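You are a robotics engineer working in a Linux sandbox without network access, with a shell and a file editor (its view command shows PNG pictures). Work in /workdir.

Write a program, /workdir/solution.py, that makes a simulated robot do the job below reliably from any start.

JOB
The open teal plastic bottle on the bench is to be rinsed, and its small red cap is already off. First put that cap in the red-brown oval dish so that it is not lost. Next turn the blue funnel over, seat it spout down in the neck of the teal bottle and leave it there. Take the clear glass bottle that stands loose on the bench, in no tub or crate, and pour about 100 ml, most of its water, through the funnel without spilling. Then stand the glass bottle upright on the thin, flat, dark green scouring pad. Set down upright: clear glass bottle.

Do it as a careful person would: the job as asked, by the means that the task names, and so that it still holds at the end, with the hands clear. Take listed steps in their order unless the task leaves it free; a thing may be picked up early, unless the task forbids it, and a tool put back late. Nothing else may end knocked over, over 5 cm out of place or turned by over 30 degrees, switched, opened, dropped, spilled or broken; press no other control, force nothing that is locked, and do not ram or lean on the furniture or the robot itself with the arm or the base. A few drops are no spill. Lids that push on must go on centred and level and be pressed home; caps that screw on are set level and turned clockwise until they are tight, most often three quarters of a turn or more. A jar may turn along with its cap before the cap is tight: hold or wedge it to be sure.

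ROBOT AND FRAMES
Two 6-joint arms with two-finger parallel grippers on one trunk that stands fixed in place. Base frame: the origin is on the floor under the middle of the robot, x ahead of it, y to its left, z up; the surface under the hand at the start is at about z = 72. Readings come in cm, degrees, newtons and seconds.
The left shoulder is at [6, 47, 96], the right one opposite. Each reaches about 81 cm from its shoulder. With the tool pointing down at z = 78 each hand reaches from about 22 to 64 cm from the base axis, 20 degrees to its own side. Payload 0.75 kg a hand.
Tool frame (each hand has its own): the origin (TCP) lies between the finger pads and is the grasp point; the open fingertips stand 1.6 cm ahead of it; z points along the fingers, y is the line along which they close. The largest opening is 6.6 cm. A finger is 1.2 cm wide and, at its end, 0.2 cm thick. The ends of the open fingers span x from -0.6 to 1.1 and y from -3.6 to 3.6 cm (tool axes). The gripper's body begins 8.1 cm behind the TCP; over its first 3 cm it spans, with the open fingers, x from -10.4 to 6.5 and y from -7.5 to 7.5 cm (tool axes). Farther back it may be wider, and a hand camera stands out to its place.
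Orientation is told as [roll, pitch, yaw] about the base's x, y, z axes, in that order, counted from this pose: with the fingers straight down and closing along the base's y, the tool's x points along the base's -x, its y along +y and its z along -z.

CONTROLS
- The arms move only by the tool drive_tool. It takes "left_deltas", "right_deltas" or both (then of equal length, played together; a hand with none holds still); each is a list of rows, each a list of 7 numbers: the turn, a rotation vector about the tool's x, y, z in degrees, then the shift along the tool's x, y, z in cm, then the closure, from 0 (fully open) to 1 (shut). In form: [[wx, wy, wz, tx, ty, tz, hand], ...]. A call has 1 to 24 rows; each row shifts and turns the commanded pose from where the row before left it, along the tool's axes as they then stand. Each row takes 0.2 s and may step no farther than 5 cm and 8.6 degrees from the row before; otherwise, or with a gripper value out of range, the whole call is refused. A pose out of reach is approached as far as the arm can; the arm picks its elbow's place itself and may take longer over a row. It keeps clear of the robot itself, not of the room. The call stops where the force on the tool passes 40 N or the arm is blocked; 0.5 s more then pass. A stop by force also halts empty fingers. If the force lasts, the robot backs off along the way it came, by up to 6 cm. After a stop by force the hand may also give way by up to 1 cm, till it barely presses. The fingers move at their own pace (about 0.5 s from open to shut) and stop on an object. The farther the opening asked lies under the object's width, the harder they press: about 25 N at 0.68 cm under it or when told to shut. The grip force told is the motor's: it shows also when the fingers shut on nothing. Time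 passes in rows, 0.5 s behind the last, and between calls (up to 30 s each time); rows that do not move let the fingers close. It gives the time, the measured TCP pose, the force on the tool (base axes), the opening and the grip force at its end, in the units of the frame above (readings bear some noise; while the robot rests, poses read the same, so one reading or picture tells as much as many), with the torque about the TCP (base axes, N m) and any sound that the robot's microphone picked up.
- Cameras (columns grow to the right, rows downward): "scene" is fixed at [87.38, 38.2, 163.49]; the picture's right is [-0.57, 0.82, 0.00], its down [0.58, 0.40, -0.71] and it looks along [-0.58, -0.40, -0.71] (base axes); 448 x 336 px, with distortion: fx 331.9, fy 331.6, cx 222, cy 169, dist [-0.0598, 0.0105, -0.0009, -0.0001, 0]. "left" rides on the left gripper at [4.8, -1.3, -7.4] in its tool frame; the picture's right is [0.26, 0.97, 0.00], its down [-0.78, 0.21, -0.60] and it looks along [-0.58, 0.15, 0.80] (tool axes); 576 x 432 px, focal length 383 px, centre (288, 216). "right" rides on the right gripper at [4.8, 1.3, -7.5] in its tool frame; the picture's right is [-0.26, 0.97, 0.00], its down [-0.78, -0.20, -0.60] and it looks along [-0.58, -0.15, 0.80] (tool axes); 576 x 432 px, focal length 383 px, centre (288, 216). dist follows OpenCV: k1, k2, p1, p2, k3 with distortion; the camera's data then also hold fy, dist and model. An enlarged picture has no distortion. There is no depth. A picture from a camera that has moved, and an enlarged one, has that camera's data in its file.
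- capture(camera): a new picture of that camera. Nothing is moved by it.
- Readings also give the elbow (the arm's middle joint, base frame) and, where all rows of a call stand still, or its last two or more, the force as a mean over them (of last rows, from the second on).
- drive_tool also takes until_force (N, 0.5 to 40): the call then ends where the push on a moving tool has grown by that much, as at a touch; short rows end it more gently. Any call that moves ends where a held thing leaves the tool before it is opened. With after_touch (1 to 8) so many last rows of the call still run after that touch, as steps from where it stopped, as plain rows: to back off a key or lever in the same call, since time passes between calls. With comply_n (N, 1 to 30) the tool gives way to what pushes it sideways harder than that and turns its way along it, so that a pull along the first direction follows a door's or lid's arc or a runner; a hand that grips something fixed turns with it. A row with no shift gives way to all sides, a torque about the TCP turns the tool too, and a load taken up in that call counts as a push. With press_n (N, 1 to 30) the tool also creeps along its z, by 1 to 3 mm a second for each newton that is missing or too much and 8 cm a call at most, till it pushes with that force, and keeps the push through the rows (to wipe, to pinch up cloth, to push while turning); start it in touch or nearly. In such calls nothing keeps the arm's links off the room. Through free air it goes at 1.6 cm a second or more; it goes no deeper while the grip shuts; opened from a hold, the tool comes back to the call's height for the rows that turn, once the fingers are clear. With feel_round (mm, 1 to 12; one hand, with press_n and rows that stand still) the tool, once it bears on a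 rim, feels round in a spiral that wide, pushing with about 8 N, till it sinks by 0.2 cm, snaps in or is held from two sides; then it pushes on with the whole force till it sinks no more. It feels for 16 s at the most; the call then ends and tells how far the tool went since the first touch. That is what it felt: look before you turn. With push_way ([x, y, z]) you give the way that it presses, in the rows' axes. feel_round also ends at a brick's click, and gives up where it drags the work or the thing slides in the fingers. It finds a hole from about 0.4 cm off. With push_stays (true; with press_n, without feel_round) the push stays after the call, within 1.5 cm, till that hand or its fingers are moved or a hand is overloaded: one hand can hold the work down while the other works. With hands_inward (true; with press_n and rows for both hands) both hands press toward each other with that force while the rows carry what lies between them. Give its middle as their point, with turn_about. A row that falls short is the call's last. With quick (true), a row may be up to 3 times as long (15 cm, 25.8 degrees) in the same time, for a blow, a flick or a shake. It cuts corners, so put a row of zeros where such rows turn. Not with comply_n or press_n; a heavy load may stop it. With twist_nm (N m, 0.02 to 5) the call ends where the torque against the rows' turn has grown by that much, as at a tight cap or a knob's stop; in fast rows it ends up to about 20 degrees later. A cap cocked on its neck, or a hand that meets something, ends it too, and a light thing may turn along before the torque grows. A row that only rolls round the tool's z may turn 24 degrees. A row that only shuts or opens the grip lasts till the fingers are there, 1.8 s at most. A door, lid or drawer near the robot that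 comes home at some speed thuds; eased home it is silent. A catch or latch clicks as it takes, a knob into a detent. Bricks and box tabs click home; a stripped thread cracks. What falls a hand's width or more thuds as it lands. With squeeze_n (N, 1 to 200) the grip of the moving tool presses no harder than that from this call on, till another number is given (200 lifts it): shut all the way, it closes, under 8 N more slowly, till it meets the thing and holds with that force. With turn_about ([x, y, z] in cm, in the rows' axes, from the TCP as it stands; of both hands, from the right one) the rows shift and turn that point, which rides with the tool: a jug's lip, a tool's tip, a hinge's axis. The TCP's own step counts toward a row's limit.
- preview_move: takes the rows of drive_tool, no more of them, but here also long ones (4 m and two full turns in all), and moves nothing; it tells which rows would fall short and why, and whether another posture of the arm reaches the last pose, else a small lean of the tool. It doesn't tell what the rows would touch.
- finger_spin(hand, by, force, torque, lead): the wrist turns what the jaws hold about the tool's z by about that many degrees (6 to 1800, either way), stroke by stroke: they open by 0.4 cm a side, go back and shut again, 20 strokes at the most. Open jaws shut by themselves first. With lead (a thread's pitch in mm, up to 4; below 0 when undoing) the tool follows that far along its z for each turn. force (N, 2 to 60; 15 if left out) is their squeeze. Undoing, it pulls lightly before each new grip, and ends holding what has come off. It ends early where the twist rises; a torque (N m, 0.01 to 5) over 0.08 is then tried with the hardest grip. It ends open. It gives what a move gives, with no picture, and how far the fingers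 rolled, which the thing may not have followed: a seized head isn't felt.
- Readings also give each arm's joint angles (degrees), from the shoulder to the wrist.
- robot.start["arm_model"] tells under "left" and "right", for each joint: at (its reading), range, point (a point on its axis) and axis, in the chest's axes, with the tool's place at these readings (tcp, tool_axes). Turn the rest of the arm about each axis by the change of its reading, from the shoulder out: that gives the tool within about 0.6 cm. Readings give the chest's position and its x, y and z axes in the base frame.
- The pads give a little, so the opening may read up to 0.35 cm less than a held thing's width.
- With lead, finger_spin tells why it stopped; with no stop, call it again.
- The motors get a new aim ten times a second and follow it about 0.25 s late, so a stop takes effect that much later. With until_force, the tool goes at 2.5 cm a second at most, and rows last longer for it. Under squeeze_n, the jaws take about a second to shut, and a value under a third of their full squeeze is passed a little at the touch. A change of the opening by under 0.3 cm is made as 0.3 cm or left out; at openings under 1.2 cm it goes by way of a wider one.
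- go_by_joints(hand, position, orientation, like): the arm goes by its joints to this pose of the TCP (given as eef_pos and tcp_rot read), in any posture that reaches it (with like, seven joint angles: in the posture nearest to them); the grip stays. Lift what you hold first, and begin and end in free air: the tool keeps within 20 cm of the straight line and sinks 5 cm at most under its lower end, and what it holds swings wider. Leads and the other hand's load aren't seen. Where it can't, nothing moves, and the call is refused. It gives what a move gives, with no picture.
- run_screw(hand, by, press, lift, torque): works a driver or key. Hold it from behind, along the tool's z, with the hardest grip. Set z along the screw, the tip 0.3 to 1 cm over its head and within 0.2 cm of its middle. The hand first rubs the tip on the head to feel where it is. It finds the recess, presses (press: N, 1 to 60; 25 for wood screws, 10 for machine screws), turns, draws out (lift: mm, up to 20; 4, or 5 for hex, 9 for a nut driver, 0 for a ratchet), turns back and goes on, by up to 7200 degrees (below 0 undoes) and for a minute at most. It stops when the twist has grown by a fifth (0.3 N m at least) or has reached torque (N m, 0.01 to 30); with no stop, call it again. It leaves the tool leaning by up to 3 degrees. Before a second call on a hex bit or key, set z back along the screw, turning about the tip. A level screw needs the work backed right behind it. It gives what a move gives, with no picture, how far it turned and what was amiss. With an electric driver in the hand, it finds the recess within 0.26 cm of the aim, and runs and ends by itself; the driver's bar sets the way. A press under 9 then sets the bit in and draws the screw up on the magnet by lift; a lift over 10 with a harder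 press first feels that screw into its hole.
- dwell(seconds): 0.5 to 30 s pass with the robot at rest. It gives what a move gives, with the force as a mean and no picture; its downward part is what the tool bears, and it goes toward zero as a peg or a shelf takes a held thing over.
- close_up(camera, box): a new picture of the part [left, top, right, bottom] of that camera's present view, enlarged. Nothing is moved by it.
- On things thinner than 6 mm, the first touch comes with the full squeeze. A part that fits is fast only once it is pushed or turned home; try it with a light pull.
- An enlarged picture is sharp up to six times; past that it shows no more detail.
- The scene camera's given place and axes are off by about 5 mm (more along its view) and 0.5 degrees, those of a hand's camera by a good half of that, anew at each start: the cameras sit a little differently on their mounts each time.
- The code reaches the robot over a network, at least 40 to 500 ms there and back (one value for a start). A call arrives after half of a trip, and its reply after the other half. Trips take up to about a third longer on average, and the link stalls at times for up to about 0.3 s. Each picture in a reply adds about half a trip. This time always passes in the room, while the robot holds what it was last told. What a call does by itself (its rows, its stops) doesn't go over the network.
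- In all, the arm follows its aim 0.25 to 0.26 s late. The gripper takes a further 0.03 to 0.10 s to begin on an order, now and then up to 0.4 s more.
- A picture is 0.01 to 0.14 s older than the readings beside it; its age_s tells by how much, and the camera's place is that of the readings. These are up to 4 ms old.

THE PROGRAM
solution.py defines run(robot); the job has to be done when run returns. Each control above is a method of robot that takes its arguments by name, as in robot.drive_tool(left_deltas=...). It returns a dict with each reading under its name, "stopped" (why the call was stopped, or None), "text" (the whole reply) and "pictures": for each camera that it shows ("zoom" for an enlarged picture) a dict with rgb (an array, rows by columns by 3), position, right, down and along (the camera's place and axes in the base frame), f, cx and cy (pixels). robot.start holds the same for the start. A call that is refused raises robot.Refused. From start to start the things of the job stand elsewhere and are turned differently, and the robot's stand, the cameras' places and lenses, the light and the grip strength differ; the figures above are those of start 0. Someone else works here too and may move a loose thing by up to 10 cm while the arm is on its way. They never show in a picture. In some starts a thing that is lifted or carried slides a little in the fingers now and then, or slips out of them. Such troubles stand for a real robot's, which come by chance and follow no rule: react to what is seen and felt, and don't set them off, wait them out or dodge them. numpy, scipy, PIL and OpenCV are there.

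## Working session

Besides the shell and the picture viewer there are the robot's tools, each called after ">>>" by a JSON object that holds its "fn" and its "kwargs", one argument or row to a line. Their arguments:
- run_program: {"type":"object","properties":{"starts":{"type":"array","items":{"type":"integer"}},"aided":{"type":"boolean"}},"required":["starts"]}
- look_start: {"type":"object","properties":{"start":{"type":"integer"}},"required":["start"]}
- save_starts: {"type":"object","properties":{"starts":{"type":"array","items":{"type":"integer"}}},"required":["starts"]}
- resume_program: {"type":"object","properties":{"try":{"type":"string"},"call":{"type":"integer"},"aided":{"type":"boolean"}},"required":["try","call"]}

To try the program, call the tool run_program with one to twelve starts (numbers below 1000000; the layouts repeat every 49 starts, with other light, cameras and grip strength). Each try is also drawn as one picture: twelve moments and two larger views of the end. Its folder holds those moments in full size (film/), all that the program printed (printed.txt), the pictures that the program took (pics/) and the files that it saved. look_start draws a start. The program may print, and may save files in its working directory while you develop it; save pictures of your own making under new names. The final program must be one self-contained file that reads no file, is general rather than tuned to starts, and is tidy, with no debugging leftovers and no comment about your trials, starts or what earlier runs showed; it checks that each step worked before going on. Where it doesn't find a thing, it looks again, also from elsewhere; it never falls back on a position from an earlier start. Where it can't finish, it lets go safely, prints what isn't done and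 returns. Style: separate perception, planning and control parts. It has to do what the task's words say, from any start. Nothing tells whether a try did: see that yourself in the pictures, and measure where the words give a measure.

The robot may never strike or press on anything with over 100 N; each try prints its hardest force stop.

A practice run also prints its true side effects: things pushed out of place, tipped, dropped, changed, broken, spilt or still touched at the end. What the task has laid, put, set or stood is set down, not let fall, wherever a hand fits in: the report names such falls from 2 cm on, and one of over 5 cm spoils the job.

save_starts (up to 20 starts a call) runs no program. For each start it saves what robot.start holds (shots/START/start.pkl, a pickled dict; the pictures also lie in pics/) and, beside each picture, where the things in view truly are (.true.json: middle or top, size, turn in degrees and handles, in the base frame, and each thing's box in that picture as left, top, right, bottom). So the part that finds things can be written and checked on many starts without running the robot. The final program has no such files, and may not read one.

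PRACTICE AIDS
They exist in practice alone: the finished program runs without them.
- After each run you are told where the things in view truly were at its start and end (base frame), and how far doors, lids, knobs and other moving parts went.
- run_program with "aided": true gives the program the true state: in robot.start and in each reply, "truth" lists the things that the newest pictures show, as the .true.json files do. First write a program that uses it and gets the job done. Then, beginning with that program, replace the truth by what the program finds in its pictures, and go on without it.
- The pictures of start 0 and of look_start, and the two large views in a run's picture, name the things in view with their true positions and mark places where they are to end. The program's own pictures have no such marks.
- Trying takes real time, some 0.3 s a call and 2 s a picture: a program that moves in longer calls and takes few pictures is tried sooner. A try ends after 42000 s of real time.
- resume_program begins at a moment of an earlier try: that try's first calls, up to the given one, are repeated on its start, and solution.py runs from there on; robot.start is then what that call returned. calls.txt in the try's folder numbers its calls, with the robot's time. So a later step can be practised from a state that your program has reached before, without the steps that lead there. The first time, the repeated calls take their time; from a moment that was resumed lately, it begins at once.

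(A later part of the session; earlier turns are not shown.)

```bash
cd /workdir && ls && wc -l src/*.py && cat build.sh
```

```text
__pycache__
build.sh
calib.py
dev.py
ed.py
exp.sh
films.py
g_new.py
mklay.py
multi.py
old
pics
reh.sh
rehearse.py
runs
sheet.py
shots
show.py
showlog.py
sim.py
solution.py
src
start0
t1.py
t2.py
t3.py
t_cap.py
t_cap2.py
t_cap3.py
t_clut.py
t_end.py
t_force.py
t_force2.py
t_force3.py
t_g.py
t_g2.py
t_g3.py
t_g4.py
t_gdata.py
t_hand.py
t_hold.py
t_ins.py
t_lab.py
t_map.py
t_neck.py
t_off.py
t_off2.py
t_pour.py
t_pour2.py
t_r10.py
t_ring.py
t_rounds.py
t_scene.py
t_track.py
t_truth.py
t_up.py
t_v0.py
t_water.py
t_wide.py
tmp
   142 src/arm.py
    77 src/cam.py
    32 src/e1.py
    22 src/e2.py
    32 src/e3.py
    54 src/e4.py
    14 src/e5.py
    13 src/e6.py
    18 src/e7.py
    21 src/e8.py
    23 src/e9.py
    31 src/exp2.py
    61 src/exp_common.py
    71 src/fit0.py
    29 src/g1.py
   102 src/hook.py
   375 src/job.py
   113 src/kin.py
   162 src/look.py
   327 src/plan.py
   321 src/see.py
    65 src/water.py
    89 src/ways.py
    24 src/x1.py
  2218 total
#!/bin/sh
cd /workdir; cat src/kin.py src/cam.py > solution.py
for f in see water plan ways arm look job $*; do printf '\n\n' >> solution.py; cat src/$f.py >> solution.py; done
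python -m py_compile solution.py
```

```bash
cd /workdir && cat src/job.py
```

```text
class Job(Station):
    """The four steps, and the handling that they share. A step may be begun anew at any point."""

    TO_POUR = 100.0

    def __init__(self, robot):
        super().__init__(robot)
        self.sources = {}  # where each thing was taken from
        self.put_by = {}  # which arm has left a thing at its goal
        self.insertions = 0  # how often the spout has been lowered towards the neck
        self.gauge, self.water_left, self.water_wanted = Gauge(), None, None

    def close_in(self, arm, thing, grip, stations, leeway):
        """Approach in steps, each aimed by a new picture; returns the thing's pose, or None if it is not within `leeway`."""
        T = self.room.poses[thing]
        for k, (station, spread) in enumerate(zip(stations, (5.0, 1.6, 1.0, 1.0))):
            arm.glide(T @ shifted(grip, station), within=0.25 if k else 0.5)
            seen = track(self.hand_view(arm), thing, T, spread, tilt=2.0 if k else 4.0)
            if seen is None or distance(seen.T, T)[0] > leeway:
                return None
            T = seen.T
        arm.glide(T @ shifted(grip, stations[-1]))
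        arm.glide(T @ grip, speed=0.8, stride=1.6)
        return T

    def pick(self, arm, errand):
        """Take up a thing, with a grip that suits its errand, and lift it."""
        thing = errand.thing
        for attempt in range(5):
            self.inspect(arm, thing)
            chosen = self.go(arm, lambda: self.planner[arm].plan_pick(errand))
            if chosen is None:
                raise Missed(f"there is no way to take the {thing.name} to the {errand.target.name}")
            outside = arm.pose
            T = self.close_in(arm, thing, *chosen, 7.0 if attempt else 4.0)
            if T is not None:
                arm.set_opening(0, squeeze_n=errand.squeeze)
                arm.wait(0.4)
                if errand.widths[0] < arm.gap < errand.widths[1]:
                    arm.load, arm.hold, arm.width = thing, centred(inverse(arm.pose) @ T), arm.gap
                    self.sources[thing] = np.r_[T[:2, 3], BENCH]
                    self.standing.remove(thing)
                    arm.shift(7 * UP, speed=0.6)
                    return
                arm.set_opening(Arm.OPENING)
            arm.glide(outside, within=1.0)
            if attempt:
                errand = errand._replace(grips=[(cost + 4 * (distance(grip, chosen[0])[1] < 25), grip, stations)
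                                                for cost, grip, stations in errand.grips])
        raise Failed(f"the {thing.name} could not be picked up")

    def fetch(self, errand):
        """Get a thing into a hand that can bring it to its goal; returns that arm."""
        takers = [getattr(self, side) for side in errand.sides]
        for _ in range(4):
            for arm in self.other:
                self.rest(arm)
            holder = next((arm for arm in self.other if arm.load), None)
            if holder in takers and self.planner[holder].plan_carry(errand):
                return holder
            plans = {arm: None if holder else self.planner[arm].plan_pick(errand) for arm in takers}
            costs = {arm: plans[arm].cost + 3 * rank for rank, arm in enumerate(takers) if plans[arm]}
            if costs:
                self.pick(min(costs, key=costs.get), errand)
            else:
                self.hand_over(errand, holder, takers)
        raise Failed(f"the {errand.thing.name} cannot be brought to the {errand.target.name}")

    def hand_over(self, errand, holder, takers):
        """Stand a thing that no hand can bring to its goal from where it is on a free spot from where one can."""
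        for play, place, giver in product((3.0, 0.0), self.room.free_spots(errand.thing), [holder] if holder else self.other):
            move = errand._replace(goal=apply(inverse(self.room.poses[errand.target]), place), ways=setting_ways(0), skip=[])
            plan = self.planner[giver].plan_carry(move) if holder else self.planner[giver].plan_pick(move)
            landings = place + ring(0, play, count=4 if play else 1)
            if plan and any(all(self.planner[taker].finding(errand.thing, landing).plan_pick(errand) for landing in landings)
                            for taker in takers):
                if not holder:
                    self.pick(giver, move)
                return self.set_down(giver, place)
        if not holder:
            self.hunt(errand.thing)
        raise Missed(f"there is no way to bring the {errand.thing.name} to the {errand.target.name}")

    def carry(self, arm, errand):
        """Carry the load to the start of the best of its ways; returns that way's label."""
        self.rest(self.other[arm])
        label = self.go(arm, lambda: self.planner[arm].plan_carry(errand), speed=2.0)
        if label is None:
            raise Missed(f"the way to the {errand.target.name} is blocked")
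        if arm.load is GLASS:
            self.look_at_glass(arm)
        return label

    def line_up(self, arm, errand):
        """Carry the load to its goal, and have the other hand measure how it lies there.

        Returns the way's label and the sighting of the target."""
        tried = []
        for attempt in range(6):
            place = apply(self.room.poses[errand.target], errand.goal)
            label = self.carry(arm, errand)
            self.observe(arm, errand, tried)
            offset = self.relate(arm, errand)
            if offset is None:
                self.take_in(self.hand_view(self.other[arm]))
                self.take_in(self.scene_view())
            elif np.linalg.norm(apply(self.room.poses[errand.target], errand.goal) - place) < 6:
                if offset.pairs[0][1].view.hand or attempt > 2:
                    return label, offset.pairs[0][1]
        raise Failed(f"the {arm.load.name} cannot be lined up with the {errand.target.name}")

    def let_go(self, arm, *widths):
        """Open the fingers through these widths."""
        self.room.put(arm.load, arm.pose @ arm.hold, 1.0)
        self.put_by[arm.load], arm.load = arm, None
        arm.set_opening(*widths)

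    def back_away(self, arm):
        arm.shift(-9 * unit(arm.pose[:3, 2] * [1, 1, 0]), speed=1.0)

    def loose_again(self, thing, doubt=8.0):
        """Reckon with a thing on the bench, somewhere below where it last was."""
        self.room.riders.pop(BOTTLE if thing is FUNNEL else None, None)
        self.room.put(thing, pose(np.eye(3), [*self.room.place(thing)[:2], BENCH]), doubt)
        self.standing.append(thing)
        del self.put_by[thing]

    def set_down(self, arm, place):
        """Stand the load at a place on the bench or, if there is no way there, on a free spot."""
        thing, planner = arm.load, self.planner[arm]
        self.rest(self.other[arm])
        for place in (place, *self.room.free_spots(thing)):
            rest = self.go(arm, lambda: planner.choose(planner.placings(place, setting_ways(0))), speed=2.0)
            if rest is not None:
                break
        else:
            raise Failed(f"there is no safe place for the {thing.name}")
        if thing is GLASS:
            self.look_at_glass(arm)
        arm.lower(shifted(rest, place - 4 * UP) @ inverse(arm.hold))
        self.let_go(arm, *np.linspace(arm.gap + 0.4, Arm.OPENING, 4))
        self.loose_again(thing, 2.0)
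        arm.shift(-9 * arm.pose[:3, 2], speed=1.0)

    def cap_into_dish(self):
        """Set the cap down on the floor of the dish, and see that it is there."""
        if CAP not in self.put_by:
            if CAP in self.standing:
                self.inspect(self.left, DISH)
            arm = self.fetch(CAP_TO_DISH)
            rest = self.carry(arm, CAP_TO_DISH)
            dish = track(self.hand_view(arm, past_load=True), DISH, self.room.poses[DISH], 3.0)
            if dish is None or distance(dish.T, self.room.poses[DISH])[0] > 4:
                self.inspect(arm, DISH)
                raise Missed("the dish is not where it was")
            arm.glide(shifted(rest, dish.T[:3, 3] + 3 * UP) @ inverse(arm.hold), within=0.4)
            arm.glide(shifted(rest, dish.T[:3, 3]) @ inverse(arm.hold), speed=0.8, within=0.4)
            self.let_go(arm, 4.2, 5.0)
            arm.shift(10 * UP)
            arm.set_opening(Arm.OPENING)
        arm, tried = self.put_by[CAP], []
        for _ in range(4):
            view = self.hand_view(arm)
            dish = track(view, DISH, self.room.poses[DISH], 3.0)
            if dish and cap_in_dish(view, dish.T):
                return
            self.aim(arm, [self.room.place(DISH)], 24, 100, [DISH], tried)
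        self.loose_again(CAP)
        raise Missed("the cap cannot be seen in the dish")

    def centre_spout(self, arm):
        """Bring the funnel upright and its tip over the neck; returns the offset that is left."""
        straighten = np.eye(3)
        for _ in range(6):
            tip, neck = apply(arm.pose @ arm.hold, TIP), apply(self.room.poses[BOTTLE], NECK)
            arm.glide(pose(straighten, neck + 3.5 * UP - straighten @ tip) @ arm.pose, speed=0.8, within=0.15)
            offset = self.relate(arm, FUNNEL_TO_NECK)
            if offset is None:
                break
            funnel, bottle = offset.pairs[0]
            straighten = turn_onto(-funnel.T[:3, 2], bottle.T[:3, 2])
            if np.hypot(*offset.vector[:2]) < 0.5 and lean(straighten) < 5:
                return offset
        raise Missed("the funnel's spout is not over the neck")

    def insert_spout(self, arm):
        """Lower the spout into the neck. One view alone tells depth too poorly for that, so others are added as needed."""
        observer, offset = self.other[arm], self.centre_spout(arm)
        tried = [observer.pose]

        def with_new_view():
            return self.relate(arm, FUNNEL_TO_NECK, [seen.view for seen, _ in offset.pairs]) or offset

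        while len(tried) < 4 and (parallax(offset) < 30 or len(tried) <= self.insertions):
            if not self.observe(arm, FUNNEL_TO_NECK, tried, 18):
                break
            offset = with_new_view()
        if len(tried) > 1 and self.visit(observer, [(0, tried[:1], True)]):
            offset = with_new_view()
        above, (funnel, bottle) = arm.pose, offset.pairs[0]
        self.insertions += 1
        arm.glide(shifted(above, offset.vector + 2.8 * UP), speed=0.5, within=0.15)
        sunk = arm.sink(shifted(above, offset.vector + 0.2 * UP)) < 0.8
        went = (arm.pose - above)[:3, 3]
        if not (sunk and self.seen_again(FUNNEL, funnel, 0.85, went) and self.seen_again(BOTTLE, bottle, 1.5)):
            arm.glide(shifted(above, 2 * UP), speed=0.6, within=1.0)
            raise Missed("the funnel's spout has not gone into the neck")

    def seat_funnel(self):
        """Turn the funnel over and let it slide into the neck between the opening fingers, and see that it sits there."""
        if FUNNEL not in self.put_by:
            arm = self.fetch(FUNNEL_TO_NECK)
            self.line_up(arm, FUNNEL_TO_NECK)
            self.insert_spout(arm)
            self.let_go(arm, *np.arange(arm.gap + 0.4, 4.8, 0.35))
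            arm.shift(-1.5 * UP, speed=0.5)
            arm.set_opening(*np.linspace(5.0, Arm.OPENING, 5))
            self.back_away(arm)
        self.room.seat(FUNNEL, BOTTLE, SEAT)
        self.rest(self.put_by[FUNNEL])
        observer, tried = self.other[self.put_by[FUNNEL]], []
        for _ in range(3):
            found = self.measure(observer, (FUNNEL, self.room.poses[FUNNEL], TIP), (BOTTLE, self.room.poses[BOTTLE], NECK))
            if found and np.hypot(*found.vector[:2]) < 1.5 and found.vector[2] > 2.0:
                return
            self.aim(observer, [self.room.place(FUNNEL), self.room.place(FUNNEL) - 16 * UP], 35, 60, [BOTTLE, FUNNEL], tried)
        self.loose_again(FUNNEL)
        raise Missed("the funnel cannot be seen in the neck")

    def tip(self, yaw, tilt, roll=0.0, within=1.0):
        """Tip the glass bottle over the funnel to a true tilt."""
        arm, back = self.right, turn([1, 0, 0], self.gauge.misread)
        as_read = shifted(tipped(yaw, tilt), self.room.place(FUNNEL)) @ pose(back, GLASS_GRIP - back @ GLASS_GRIP)
        arm.glide(rolled(as_read, roll) @ inverse(arm.hold), within=within, stride=8)

    def tip_back(self, yaw):
        for tilt in (76, 60, 30, 0):
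            if tilt < lean(self.right.pose @ self.right.hold):
                self.tip(yaw, tilt)

    def watch_glass(self, yaw):
        """Look at the tipped glass bottle. If it has slid too far for pouring, stand it down to be taken anew."""
        look = self.look_at_glass(self.right)
        if glass_slide(self.right.hold) > 2.0:
            self.tip_back(yaw)
            self.set_down(self.right, self.sources[GLASS])
            raise Missed("the glass bottle has slid in the fingers")
        return look

    def measure_filling(self, yaw):
        """Tip the glass bottle as far as it goes without pouring, reading its water on the way."""
        looks = []
        for tilt in (38, 46, 54, 62, 68, 74, 78):
            self.tip(yaw, tilt)
            self.right.wait(1.0)
            looks.append(self.watch_glass(yaw))
        self.water_left = self.gauge.calibrate(looks, 95, 200)
        if self.water_left is None:
            self.tip_back(yaw)
            raise Missed("the water in the glass bottle cannot be made out")
        self.water_wanted = max(self.water_left - self.TO_POUR, 8.0)

    def pour_round(self, yaw, peak):
        """Tip the glass bottle to a peak and back, and see what is left; where that cannot be seen, it is estimated."""
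        before = self.water_left
        self.tip(yaw, 84, within=0.4)
        self.tip(yaw, peak)
        self.water_left -= max(0.6 * (before - self.water_wanted), 8)
        self.right.wait(np.clip((before - self.water_wanted) / 25, 0.6, 2.5))
        self.tip(yaw, 78)
        for tilt, roll in ((79, -25), (83, -25), (81, -12)):
            self.tip(yaw, tilt, roll)
            self.right.wait(2.0)
            left = self.gauge.read(*self.watch_glass(yaw), max(0.4 * before - 15, 5), before + 12)
            if left is not None:
                self.water_left = min(left, before)
                return

    def pour(self):
        """Pour in rounds: a marble in the neck shuts the mouth when the bottle is tipped far, till it is tipped back."""
        yaw, funnel = self.line_up(self.fetch(GLASS_TO_FUNNEL), GLASS_TO_FUNNEL)
        self.watch_glass(yaw)
        self.tip(yaw, 20)
        if self.water_left is None:
            self.measure_filling(yaw)
        else:
            for tilt in (50, 75):
                self.tip(yaw, tilt)
                self.watch_glass(yaw)
        peak = pouring_tilt(self.water_wanted + 42)
        while self.water_left > self.water_wanted + 6 and peak < 104 and self.seen_again(FUNNEL, funnel, 1.6):
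            before = self.water_left
            self.pour_round(yaw, peak)
            stuck = before - self.water_left < 0.3 * (before - self.water_wanted)
            peak += np.clip((self.water_left - self.water_wanted) / 30, 0.3, 1.2) + 0.7 * stuck
        self.tip_back(yaw)
        if self.water_left > self.water_wanted + 12:
            raise Missed("too little water has come out")
        print(f"About {self.TO_POUR + self.water_wanted - self.water_left:.0f} ml are poured.")

    def stand_glass(self):
        """Lower the glass bottle onto the pad, and see that it stands well within its edges."""
        if GLASS not in self.put_by:
            errand = GLASS_TO_PAD._replace(ways=standing_ways(self.room.poses[PAD][:3, 0]))
            arm = self.fetch(errand)
            rest, _ = self.line_up(arm, errand)

            def at(height):
                return shifted(rest, apply(self.room.poses[PAD], PAD_TOP) + height * UP) @ inverse(arm.hold)

            rise = arm.kin.burden(arm.q, GLASS.mass) < EASY_LIFT - 0.5
            arm.glide(at(4.0), within=0.4, rise=rise)
            self.look_at_glass(arm)
            self.relate(arm, errand)
            arm.glide(at(2.0), speed=0.6, within=0.4, rise=rise)
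            arm.lower(at(-0.7))
            self.let_go(arm, 5.4, 5.8, 6.2, Arm.OPENING)
            self.back_away(arm)
        arm, tried = self.put_by[GLASS], []
        for observer in (self.other[arm], arm, self.other[arm], arm):
            if tried:
                self.rest(self.other[observer])
                self.aim(observer, [self.room.place(PAD), self.room.place(PAD) + 6 * UP], 30, 75, [GLASS, PAD], tried)
            tried.append(observer.pose)
            found = self.measure(observer, (GLASS, self.room.poses[GLASS], FOOT), (PAD, self.room.poses[PAD], PAD_TOP))
            if found and np.all(np.abs(found.vector @ found.pairs[0][1].T[:3, :2]) < (3.8, 2.2)):
                self.rest(self.other[arm])
                self.rest(arm)
                return
        self.loose_again(GLASS)
        raise Missed("the glass bottle cannot be seen standing on the pad")

    def recover(self, trouble):
        """Get the hand whose move went wrong into free air, with the glass bottle upright."""
        arm = trouble.arm
        if isinstance(trouble, Dropped):
            thing = arm.load
            self.let_go(arm, Arm.OPENING)
            self.loose_again(thing)
        if arm.load is None:
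            arm.set_opening(Arm.OPENING)
            arm.shift(-8 * arm.pose[:3, 2], speed=1.0)
        else:
            right = turn_onto((arm.pose @ arm.hold)[:3, 2], UP) if arm.load is GLASS else np.eye(3)
            arm.glide(pose(right @ arm.pose[:3, :3], arm.pose[:3, 3] + 6 * UP), within=1.0)

    def attempt(self, action, *arguments):
        """Do something, and begin it anew after a mishap; True once it has worked."""
        for _ in range(7):
            try:
                action(*arguments)
                return True
            except Stopped as trouble:
                print(f"The {trouble.arm.side} arm stopped: {trouble}.")
                with suppress(Stopped, self.robot.Refused):
                    self.recover(trouble)
            except (Missed, self.robot.Refused, ValueError, cv2.error) as trouble:
                print(f"Trying again: {trouble}.")
            except Failed as trouble:
                print(f"Giving up: {trouble}.")
                break
        return False


def run(robot):
    job = Job(robot)
    steps = [(job.survey, "find the things"), (job.cap_into_dish, "put the cap in the dish"),
             (job.seat_funnel, "seat the funnel in the teal bottle"), (job.pour, "pour 100 ml through the funnel"),
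             (job.stand_glass, "stand the glass bottle on the pad")]
    while steps and job.attempt(steps[0][0]):
        steps.pop(0)
    for arm in (job.left, job.right):
        if arm.load:
            job.attempt(job.set_down, arm, job.sources[arm.load])
    print("Not done: " + "; ".join(what for _, what in steps) + "." if steps else "The job is done.")
```

```bash
cd /workdir && cat src/kin.py src/cam.py src/water.py
```

```text
"""Put the cap in the dish, seat the funnel in the teal bottle, pour 100 ml through it and stand the glass bottle on the pad.

Perception fits outlines of the things to the pictures, and reads the water line in the glass bottle.
Planning keeps a model of the bench and chooses grips, postures and paths in it.
Control drives the arms, aims their cameras, and runs and checks the steps.

Lengths are in cm and angles in degrees. A pose is a 4 x 4 matrix in the base frame unless another frame is named.
"""

from collections import namedtuple
from contextlib import suppress
from copy import copy
from itertools import product

import cv2
import numpy as np
from scipy.ndimage import gaussian_filter1d, map_coordinates
from scipy.optimize import brentq
from scipy.spatial.distance import cdist
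from scipy.spatial.transform import Rotation

# ========================================================================================================================
# Geometry
# ========================================================================================================================

UP = np.array([0.0, 0.0, 1.0])
TOOL_DOWN = np.diag([-1.0, 1.0, -1.0])  # the axes from which the tool's angles are counted


def unit(v):
    v = np.asarray(v, float)
    return v / max(np.linalg.norm(v), 1e-12)


def turn(axis, degrees):
    """Rotation matrix for a turn about an axis."""
    x, y, z = unit(axis)
    k = np.array([[0, -z, y], [z, 0, -x], [-y, x, 0]])
    a = np.radians(degrees)
    return np.eye(3) + np.sin(a) * k + (1 - np.cos(a)) * k @ k


def turn_onto(a, b):
    """The least turn that takes direction a to direction b."""
    return turn(np.cross(a, b), np.degrees(np.arccos(np.clip(unit(a) @ unit(b), -1, 1))))


def rotvec(R):
    return Rotation.from_matrix(R).as_rotvec(degrees=True)


def from_rotvec(w):
    return Rotation.from_rotvec(w, degrees=True).as_matrix()


def pose(R, p):
    T = np.eye(4)
    T[:3, :3], T[:3, 3] = R, p
    return T


def shifted(T, by):
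    return pose(T[:3, :3], T[:3, 3] + by)


def inverse(T):
    return pose(T[:3, :3].T, -T[:3, :3].T @ T[:3, 3])


def apply(T, points):
    return np.asarray(points, float) @ T[:3, :3].T + T[:3, 3]


def lean(T):
    return np.degrees(np.arccos(np.clip(T[2, 2], -1, 1)))


def wrap(degrees):
    return (degrees + 180.0) % 360.0 - 180.0


def pose_from_reading(position, angles):
    return pose(Rotation.from_euler("xyz", angles, degrees=True).as_matrix() @ TOOL_DOWN, position)


def about_y(degrees):
    c, s = np.cos(np.radians(degrees)), np.sin(np.radians(degrees))
    o, i = np.zeros_like(c), np.ones_like(c)
    return np.stack([c, o, s, o, i, o, -s, o, c], -1).reshape(np.shape(c) + (3, 3))


def about_z(degrees):
    c, s = np.cos(np.radians(degrees)), np.sin(np.radians(degrees))
    o, i = np.zeros_like(c), np.ones_like(c)
    return np.stack([c, -s, o, s, c, o, o, o, i], -1).reshape(np.shape(c) + (3, 3))


def tool_axes(azimuth, dip):
    """Tool axes with the fingers pointing along `azimuth`, `dip` degrees below level, and closing level."""
    return about_z(azimuth) @ about_y(90.0 + dip)


def distance(A, B):
    """How far two poses lie apart, in cm and in degrees."""
    return np.linalg.norm(A[:3, 3] - B[:3, 3]), np.linalg.norm(rotvec(A[:3, :3].T @ B[:3, :3]))


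def straight(A, B, stride):
    """Poses from just after A up to B, about `stride` cm or 3 * `stride` degrees apart."""
    shift, twist = distance(A, B)
    n = max(1, int(np.ceil(max(shift, twist / 3) / stride)))
    w = rotvec(A[:3, :3].T @ B[:3, :3])
    return [pose(A[:3, :3] @ from_rotvec(w * k / n), A[:3, 3] + (B[:3, 3] - A[:3, 3]) * k / n) for k in range(1, n + 1)]
# ========================================================================================================================
# Perception
# ========================================================================================================================

BENCH, BENCH_EDGE = 72.0, 20.0  # the height of its top, and how far ahead it begins


def ramp(x, a, b):
    return np.clip((x - a) / (b - a), 0.0, 1.0)


class Colour:
    """A range of hue (degrees), saturation and brightness (0 to 255), with soft borders."""

    def __init__(self, hue, saturation, brightness=(12, 25), too_vivid=(300, 301)):
        self.hue, self.saturation, self.brightness, self.too_vivid = hue, saturation, brightness, too_vivid

    def likeness(self, h, s, v):
        a, b, c, d = self.hue
        h = b + wrap(h - b)
        vivid = ramp(s, *self.too_vivid) * ramp(v, 30, 60)
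        return ramp(h, a, b) * ramp(h, d, c) * ramp(s, *self.saturation) * ramp(v, *self.brightness) * (1 - vivid)


class View:
    """A picture with its camera; `frame` takes camera axes (right, down, along) to the base frame."""

    def __init__(self, picture, hand=None, screens=()):
        self.rgb = np.ascontiguousarray(picture["rgb"], np.uint8)
        axes = np.array([picture["right"], picture["down"], picture["along"]], float).T
        self.frame = pose(Rotation.from_matrix(axes).as_matrix(), picture["position"])
        self.eye = self.frame[:3, 3]
        self.f = float(picture["f"])
        self.K = np.array([[self.f, 0, picture["cx"]], [0, picture.get("fy", self.f), picture["cy"]], [0, 0, 1]], float)
        self.dist = np.array(picture.get("dist", np.zeros(5)), float)
        self.height, self.width = self.rgb.shape[:2]
        self.hand = hand
        self.smooth = cv2.GaussianBlur(self.rgb.astype(np.float32), (0, 0), 0.7)
        h, s, v = np.moveaxis(cv2.cvtColor(self.smooth, cv2.COLOR_RGB2HSV), -1, 0)
        self.hsv = h, 255 * s, v
        self.maps = {}
        self.open = np.ones((self.height, self.width), np.float32)
        for points in screens:
            self.screen(points)

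    def project(self, points):
        """Pixels of points; those behind or far beside the camera land far outside the picture."""
        p = apply(inverse(self.frame), points)
        depth = np.maximum(p[..., 2], 1e-3)
        x, y = p[..., 0] / depth, p[..., 1] / depth
        shrink = np.minimum(1.0, 20.0 / np.maximum(np.hypot(x, y), 1e-9))
        x, y = x * shrink, y * shrink
        if self.dist.any():
            k1, k2, p1, p2, _ = self.dist
            r2 = np.minimum(x * x + y * y, 1.5)
            gain = 1 + k1 * r2 + k2 * r2 * r2
            x, y = x * gain + 2 * p1 * x * y + p2 * (r2 + 2 * x * x), y * gain + p1 * (r2 + 2 * y * y) + 2 * p2 * x * y
        return np.stack([self.K[0, 0] * x + self.K[0, 2] - 0.5, self.K[1, 1] * y + self.K[1, 2] - 0.5], -1)

    def screen(self, points, margin=3):
        """Mark the part of the picture that a convex body hides."""
        hull = cv2.convexHull(np.round(self.project(points)).astype(np.int32))
        cv2.fillConvexPoly(self.open, hull, 0.0)
        cv2.polylines(self.open, [hull], True, 0.0, 2 * margin + 1)

    def likeness(self, colour):
        if colour not in self.maps:
            self.maps[colour] = colour.likeness(*self.hsv).astype(np.float32)
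        return self.maps[colour]

    def sample(self, image, points):
        """Values of an image of this view at a table of points; zero outside the picture."""
        uv = self.project(points).astype(np.float32)
        return cv2.remap(image, uv[..., 0], uv[..., 1], cv2.INTER_LINEAR)

    def shows(self, points):
        return self.sample(self.open, np.reshape(points, (-1, 1, 3))).reshape(np.shape(points)[:-1]) > 0.99
GLASS_INSIDE = np.array([(0.7, 2.5), (10.5, 2.5), (12, 2.2), (13.2, 1.3), (14.5, 1.9), (16, 1.8), (18, 1.5),
                         (20, 1.1), (21, 0.8), (22.8, 0.8)])  # heights and radii


def water_volume(up, level):
    """Millilitres in the glass bottle below the plane up . p = level, which is given in the bottle's frame."""
    z, dz = np.linspace(*GLASS_INSIDE[[0, -1], 0], 400, retstep=True)
    r = np.interp(z, *GLASS_INSIDE.T)
    a = np.arccos(np.clip((up[2] * z - level) / (r * max(np.hypot(*up[:2]), 0.02)), -1, 1))
    return dz * np.sum(r * r * (a - np.sin(a) * np.cos(a)))


def water_level(up, volume):
    return brentq(lambda level: water_volume(up, level) - max(volume, 0.1), -30, 30, xtol=0.01)


def water_surface(view, T, least, most, misreads):
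    """The water's surface in the frame of the tipped glass bottle at T, as (up, level), or None.

    It is the clearest line on the near wall, above the label, that stands for `least` to `most` millilitres.
    `misreads` are the angles by which the bottle may be tipped farther than T says."""
    step, radius = 0.03, GLASS_INSIDE[0, 1]
    wall = near_wall(view, T, radius, np.arange(6.85, 10.8, step), np.arange(-1.0, 1.0, step / radius))
    tangent = np.cross(UP, wall) / radius
    rgb = cv2.GaussianBlur(np.log(view.sample(view.smooth, apply(T, wall)) + 4), (0, 0), 1.0)
    gradient = np.array(np.gradient(np.stack([rgb.mean(-1), rgb[..., 0] - rgb[..., 2]]), step, axis=(1, 2)))
    along, around = gradient / np.maximum(np.sqrt(np.sum(gradient ** 2, (0, 1))), 0.7)
    clearest, surface = 0.29, None
    for misread in misreads:
        up = turn(np.cross(UP, T[2, :3]), misread) @ T[2, :3]
        bins = np.round((wall @ up + 10) / step).astype(int).ravel()
        brighter, browner, length = (np.bincount(bins, a.ravel())
                                     for a in (*(along * up[2] + around * (tangent @ up)), np.hypot(up[2], tangent @ up)))
        clarity = np.sqrt(gaussian_filter1d((brighter ** 2 + browner ** 2) / (length + 40) ** 2, 1.5))
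        levels = np.arange(len(clarity)) * step - 10
        clarity *= (levels > water_level(up, least)) & (levels < water_level(up, most))
        if clarity.max() > clearest:
            clearest, surface = clarity.max(), (up, levels[clarity.argmax()])
    return surface


class Gauge:
    """Reads the water in the held glass bottle, and learns its own errors from one filling seen at several tilts."""

    def __init__(self):
        self.misread, self.bias = 0.0, 0.0  # degrees of tilt beyond the arm's reading, and cm by which the line is seen too high

    def calibrate(self, looks, least, most):
        """Learn from (view, the bottle's pose) pairs at growing tilts; returns the millilitres, or None."""
        found = [(water_surface(view, T, least, most, np.arange(-8, 8.1, 0.5)), lean(T)) for view, T in looks]
        found = [(*surface, tilt) for surface, tilt in found if surface]
        if len(found) < 4:
            return None
        self.misread = np.median([np.degrees(np.arccos(up[2])) - tilt for up, _, tilt in found[-4:]])
        biases = np.arange(-0.25, 0.26, 0.02)
        volumes = np.array([[water_volume(up, level - bias * np.hypot(*up[:2])) for up, level, _ in found] for bias in biases])
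        middles = np.median(volumes, 1)
        best = np.argmin(np.minimum(np.abs(volumes - middles[:, None]), 6).mean(1) + 30 * biases ** 2)
        self.bias = biases[best]
        return middles[best]

    def read(self, view, T, least, most):
        """The millilitres in the glass bottle at T, or None."""
        surface = water_surface(view, T, least, most, self.misread + np.arange(-2, 2.1, 0.5))
        return surface and water_volume(surface[0], surface[1] - self.bias)
```

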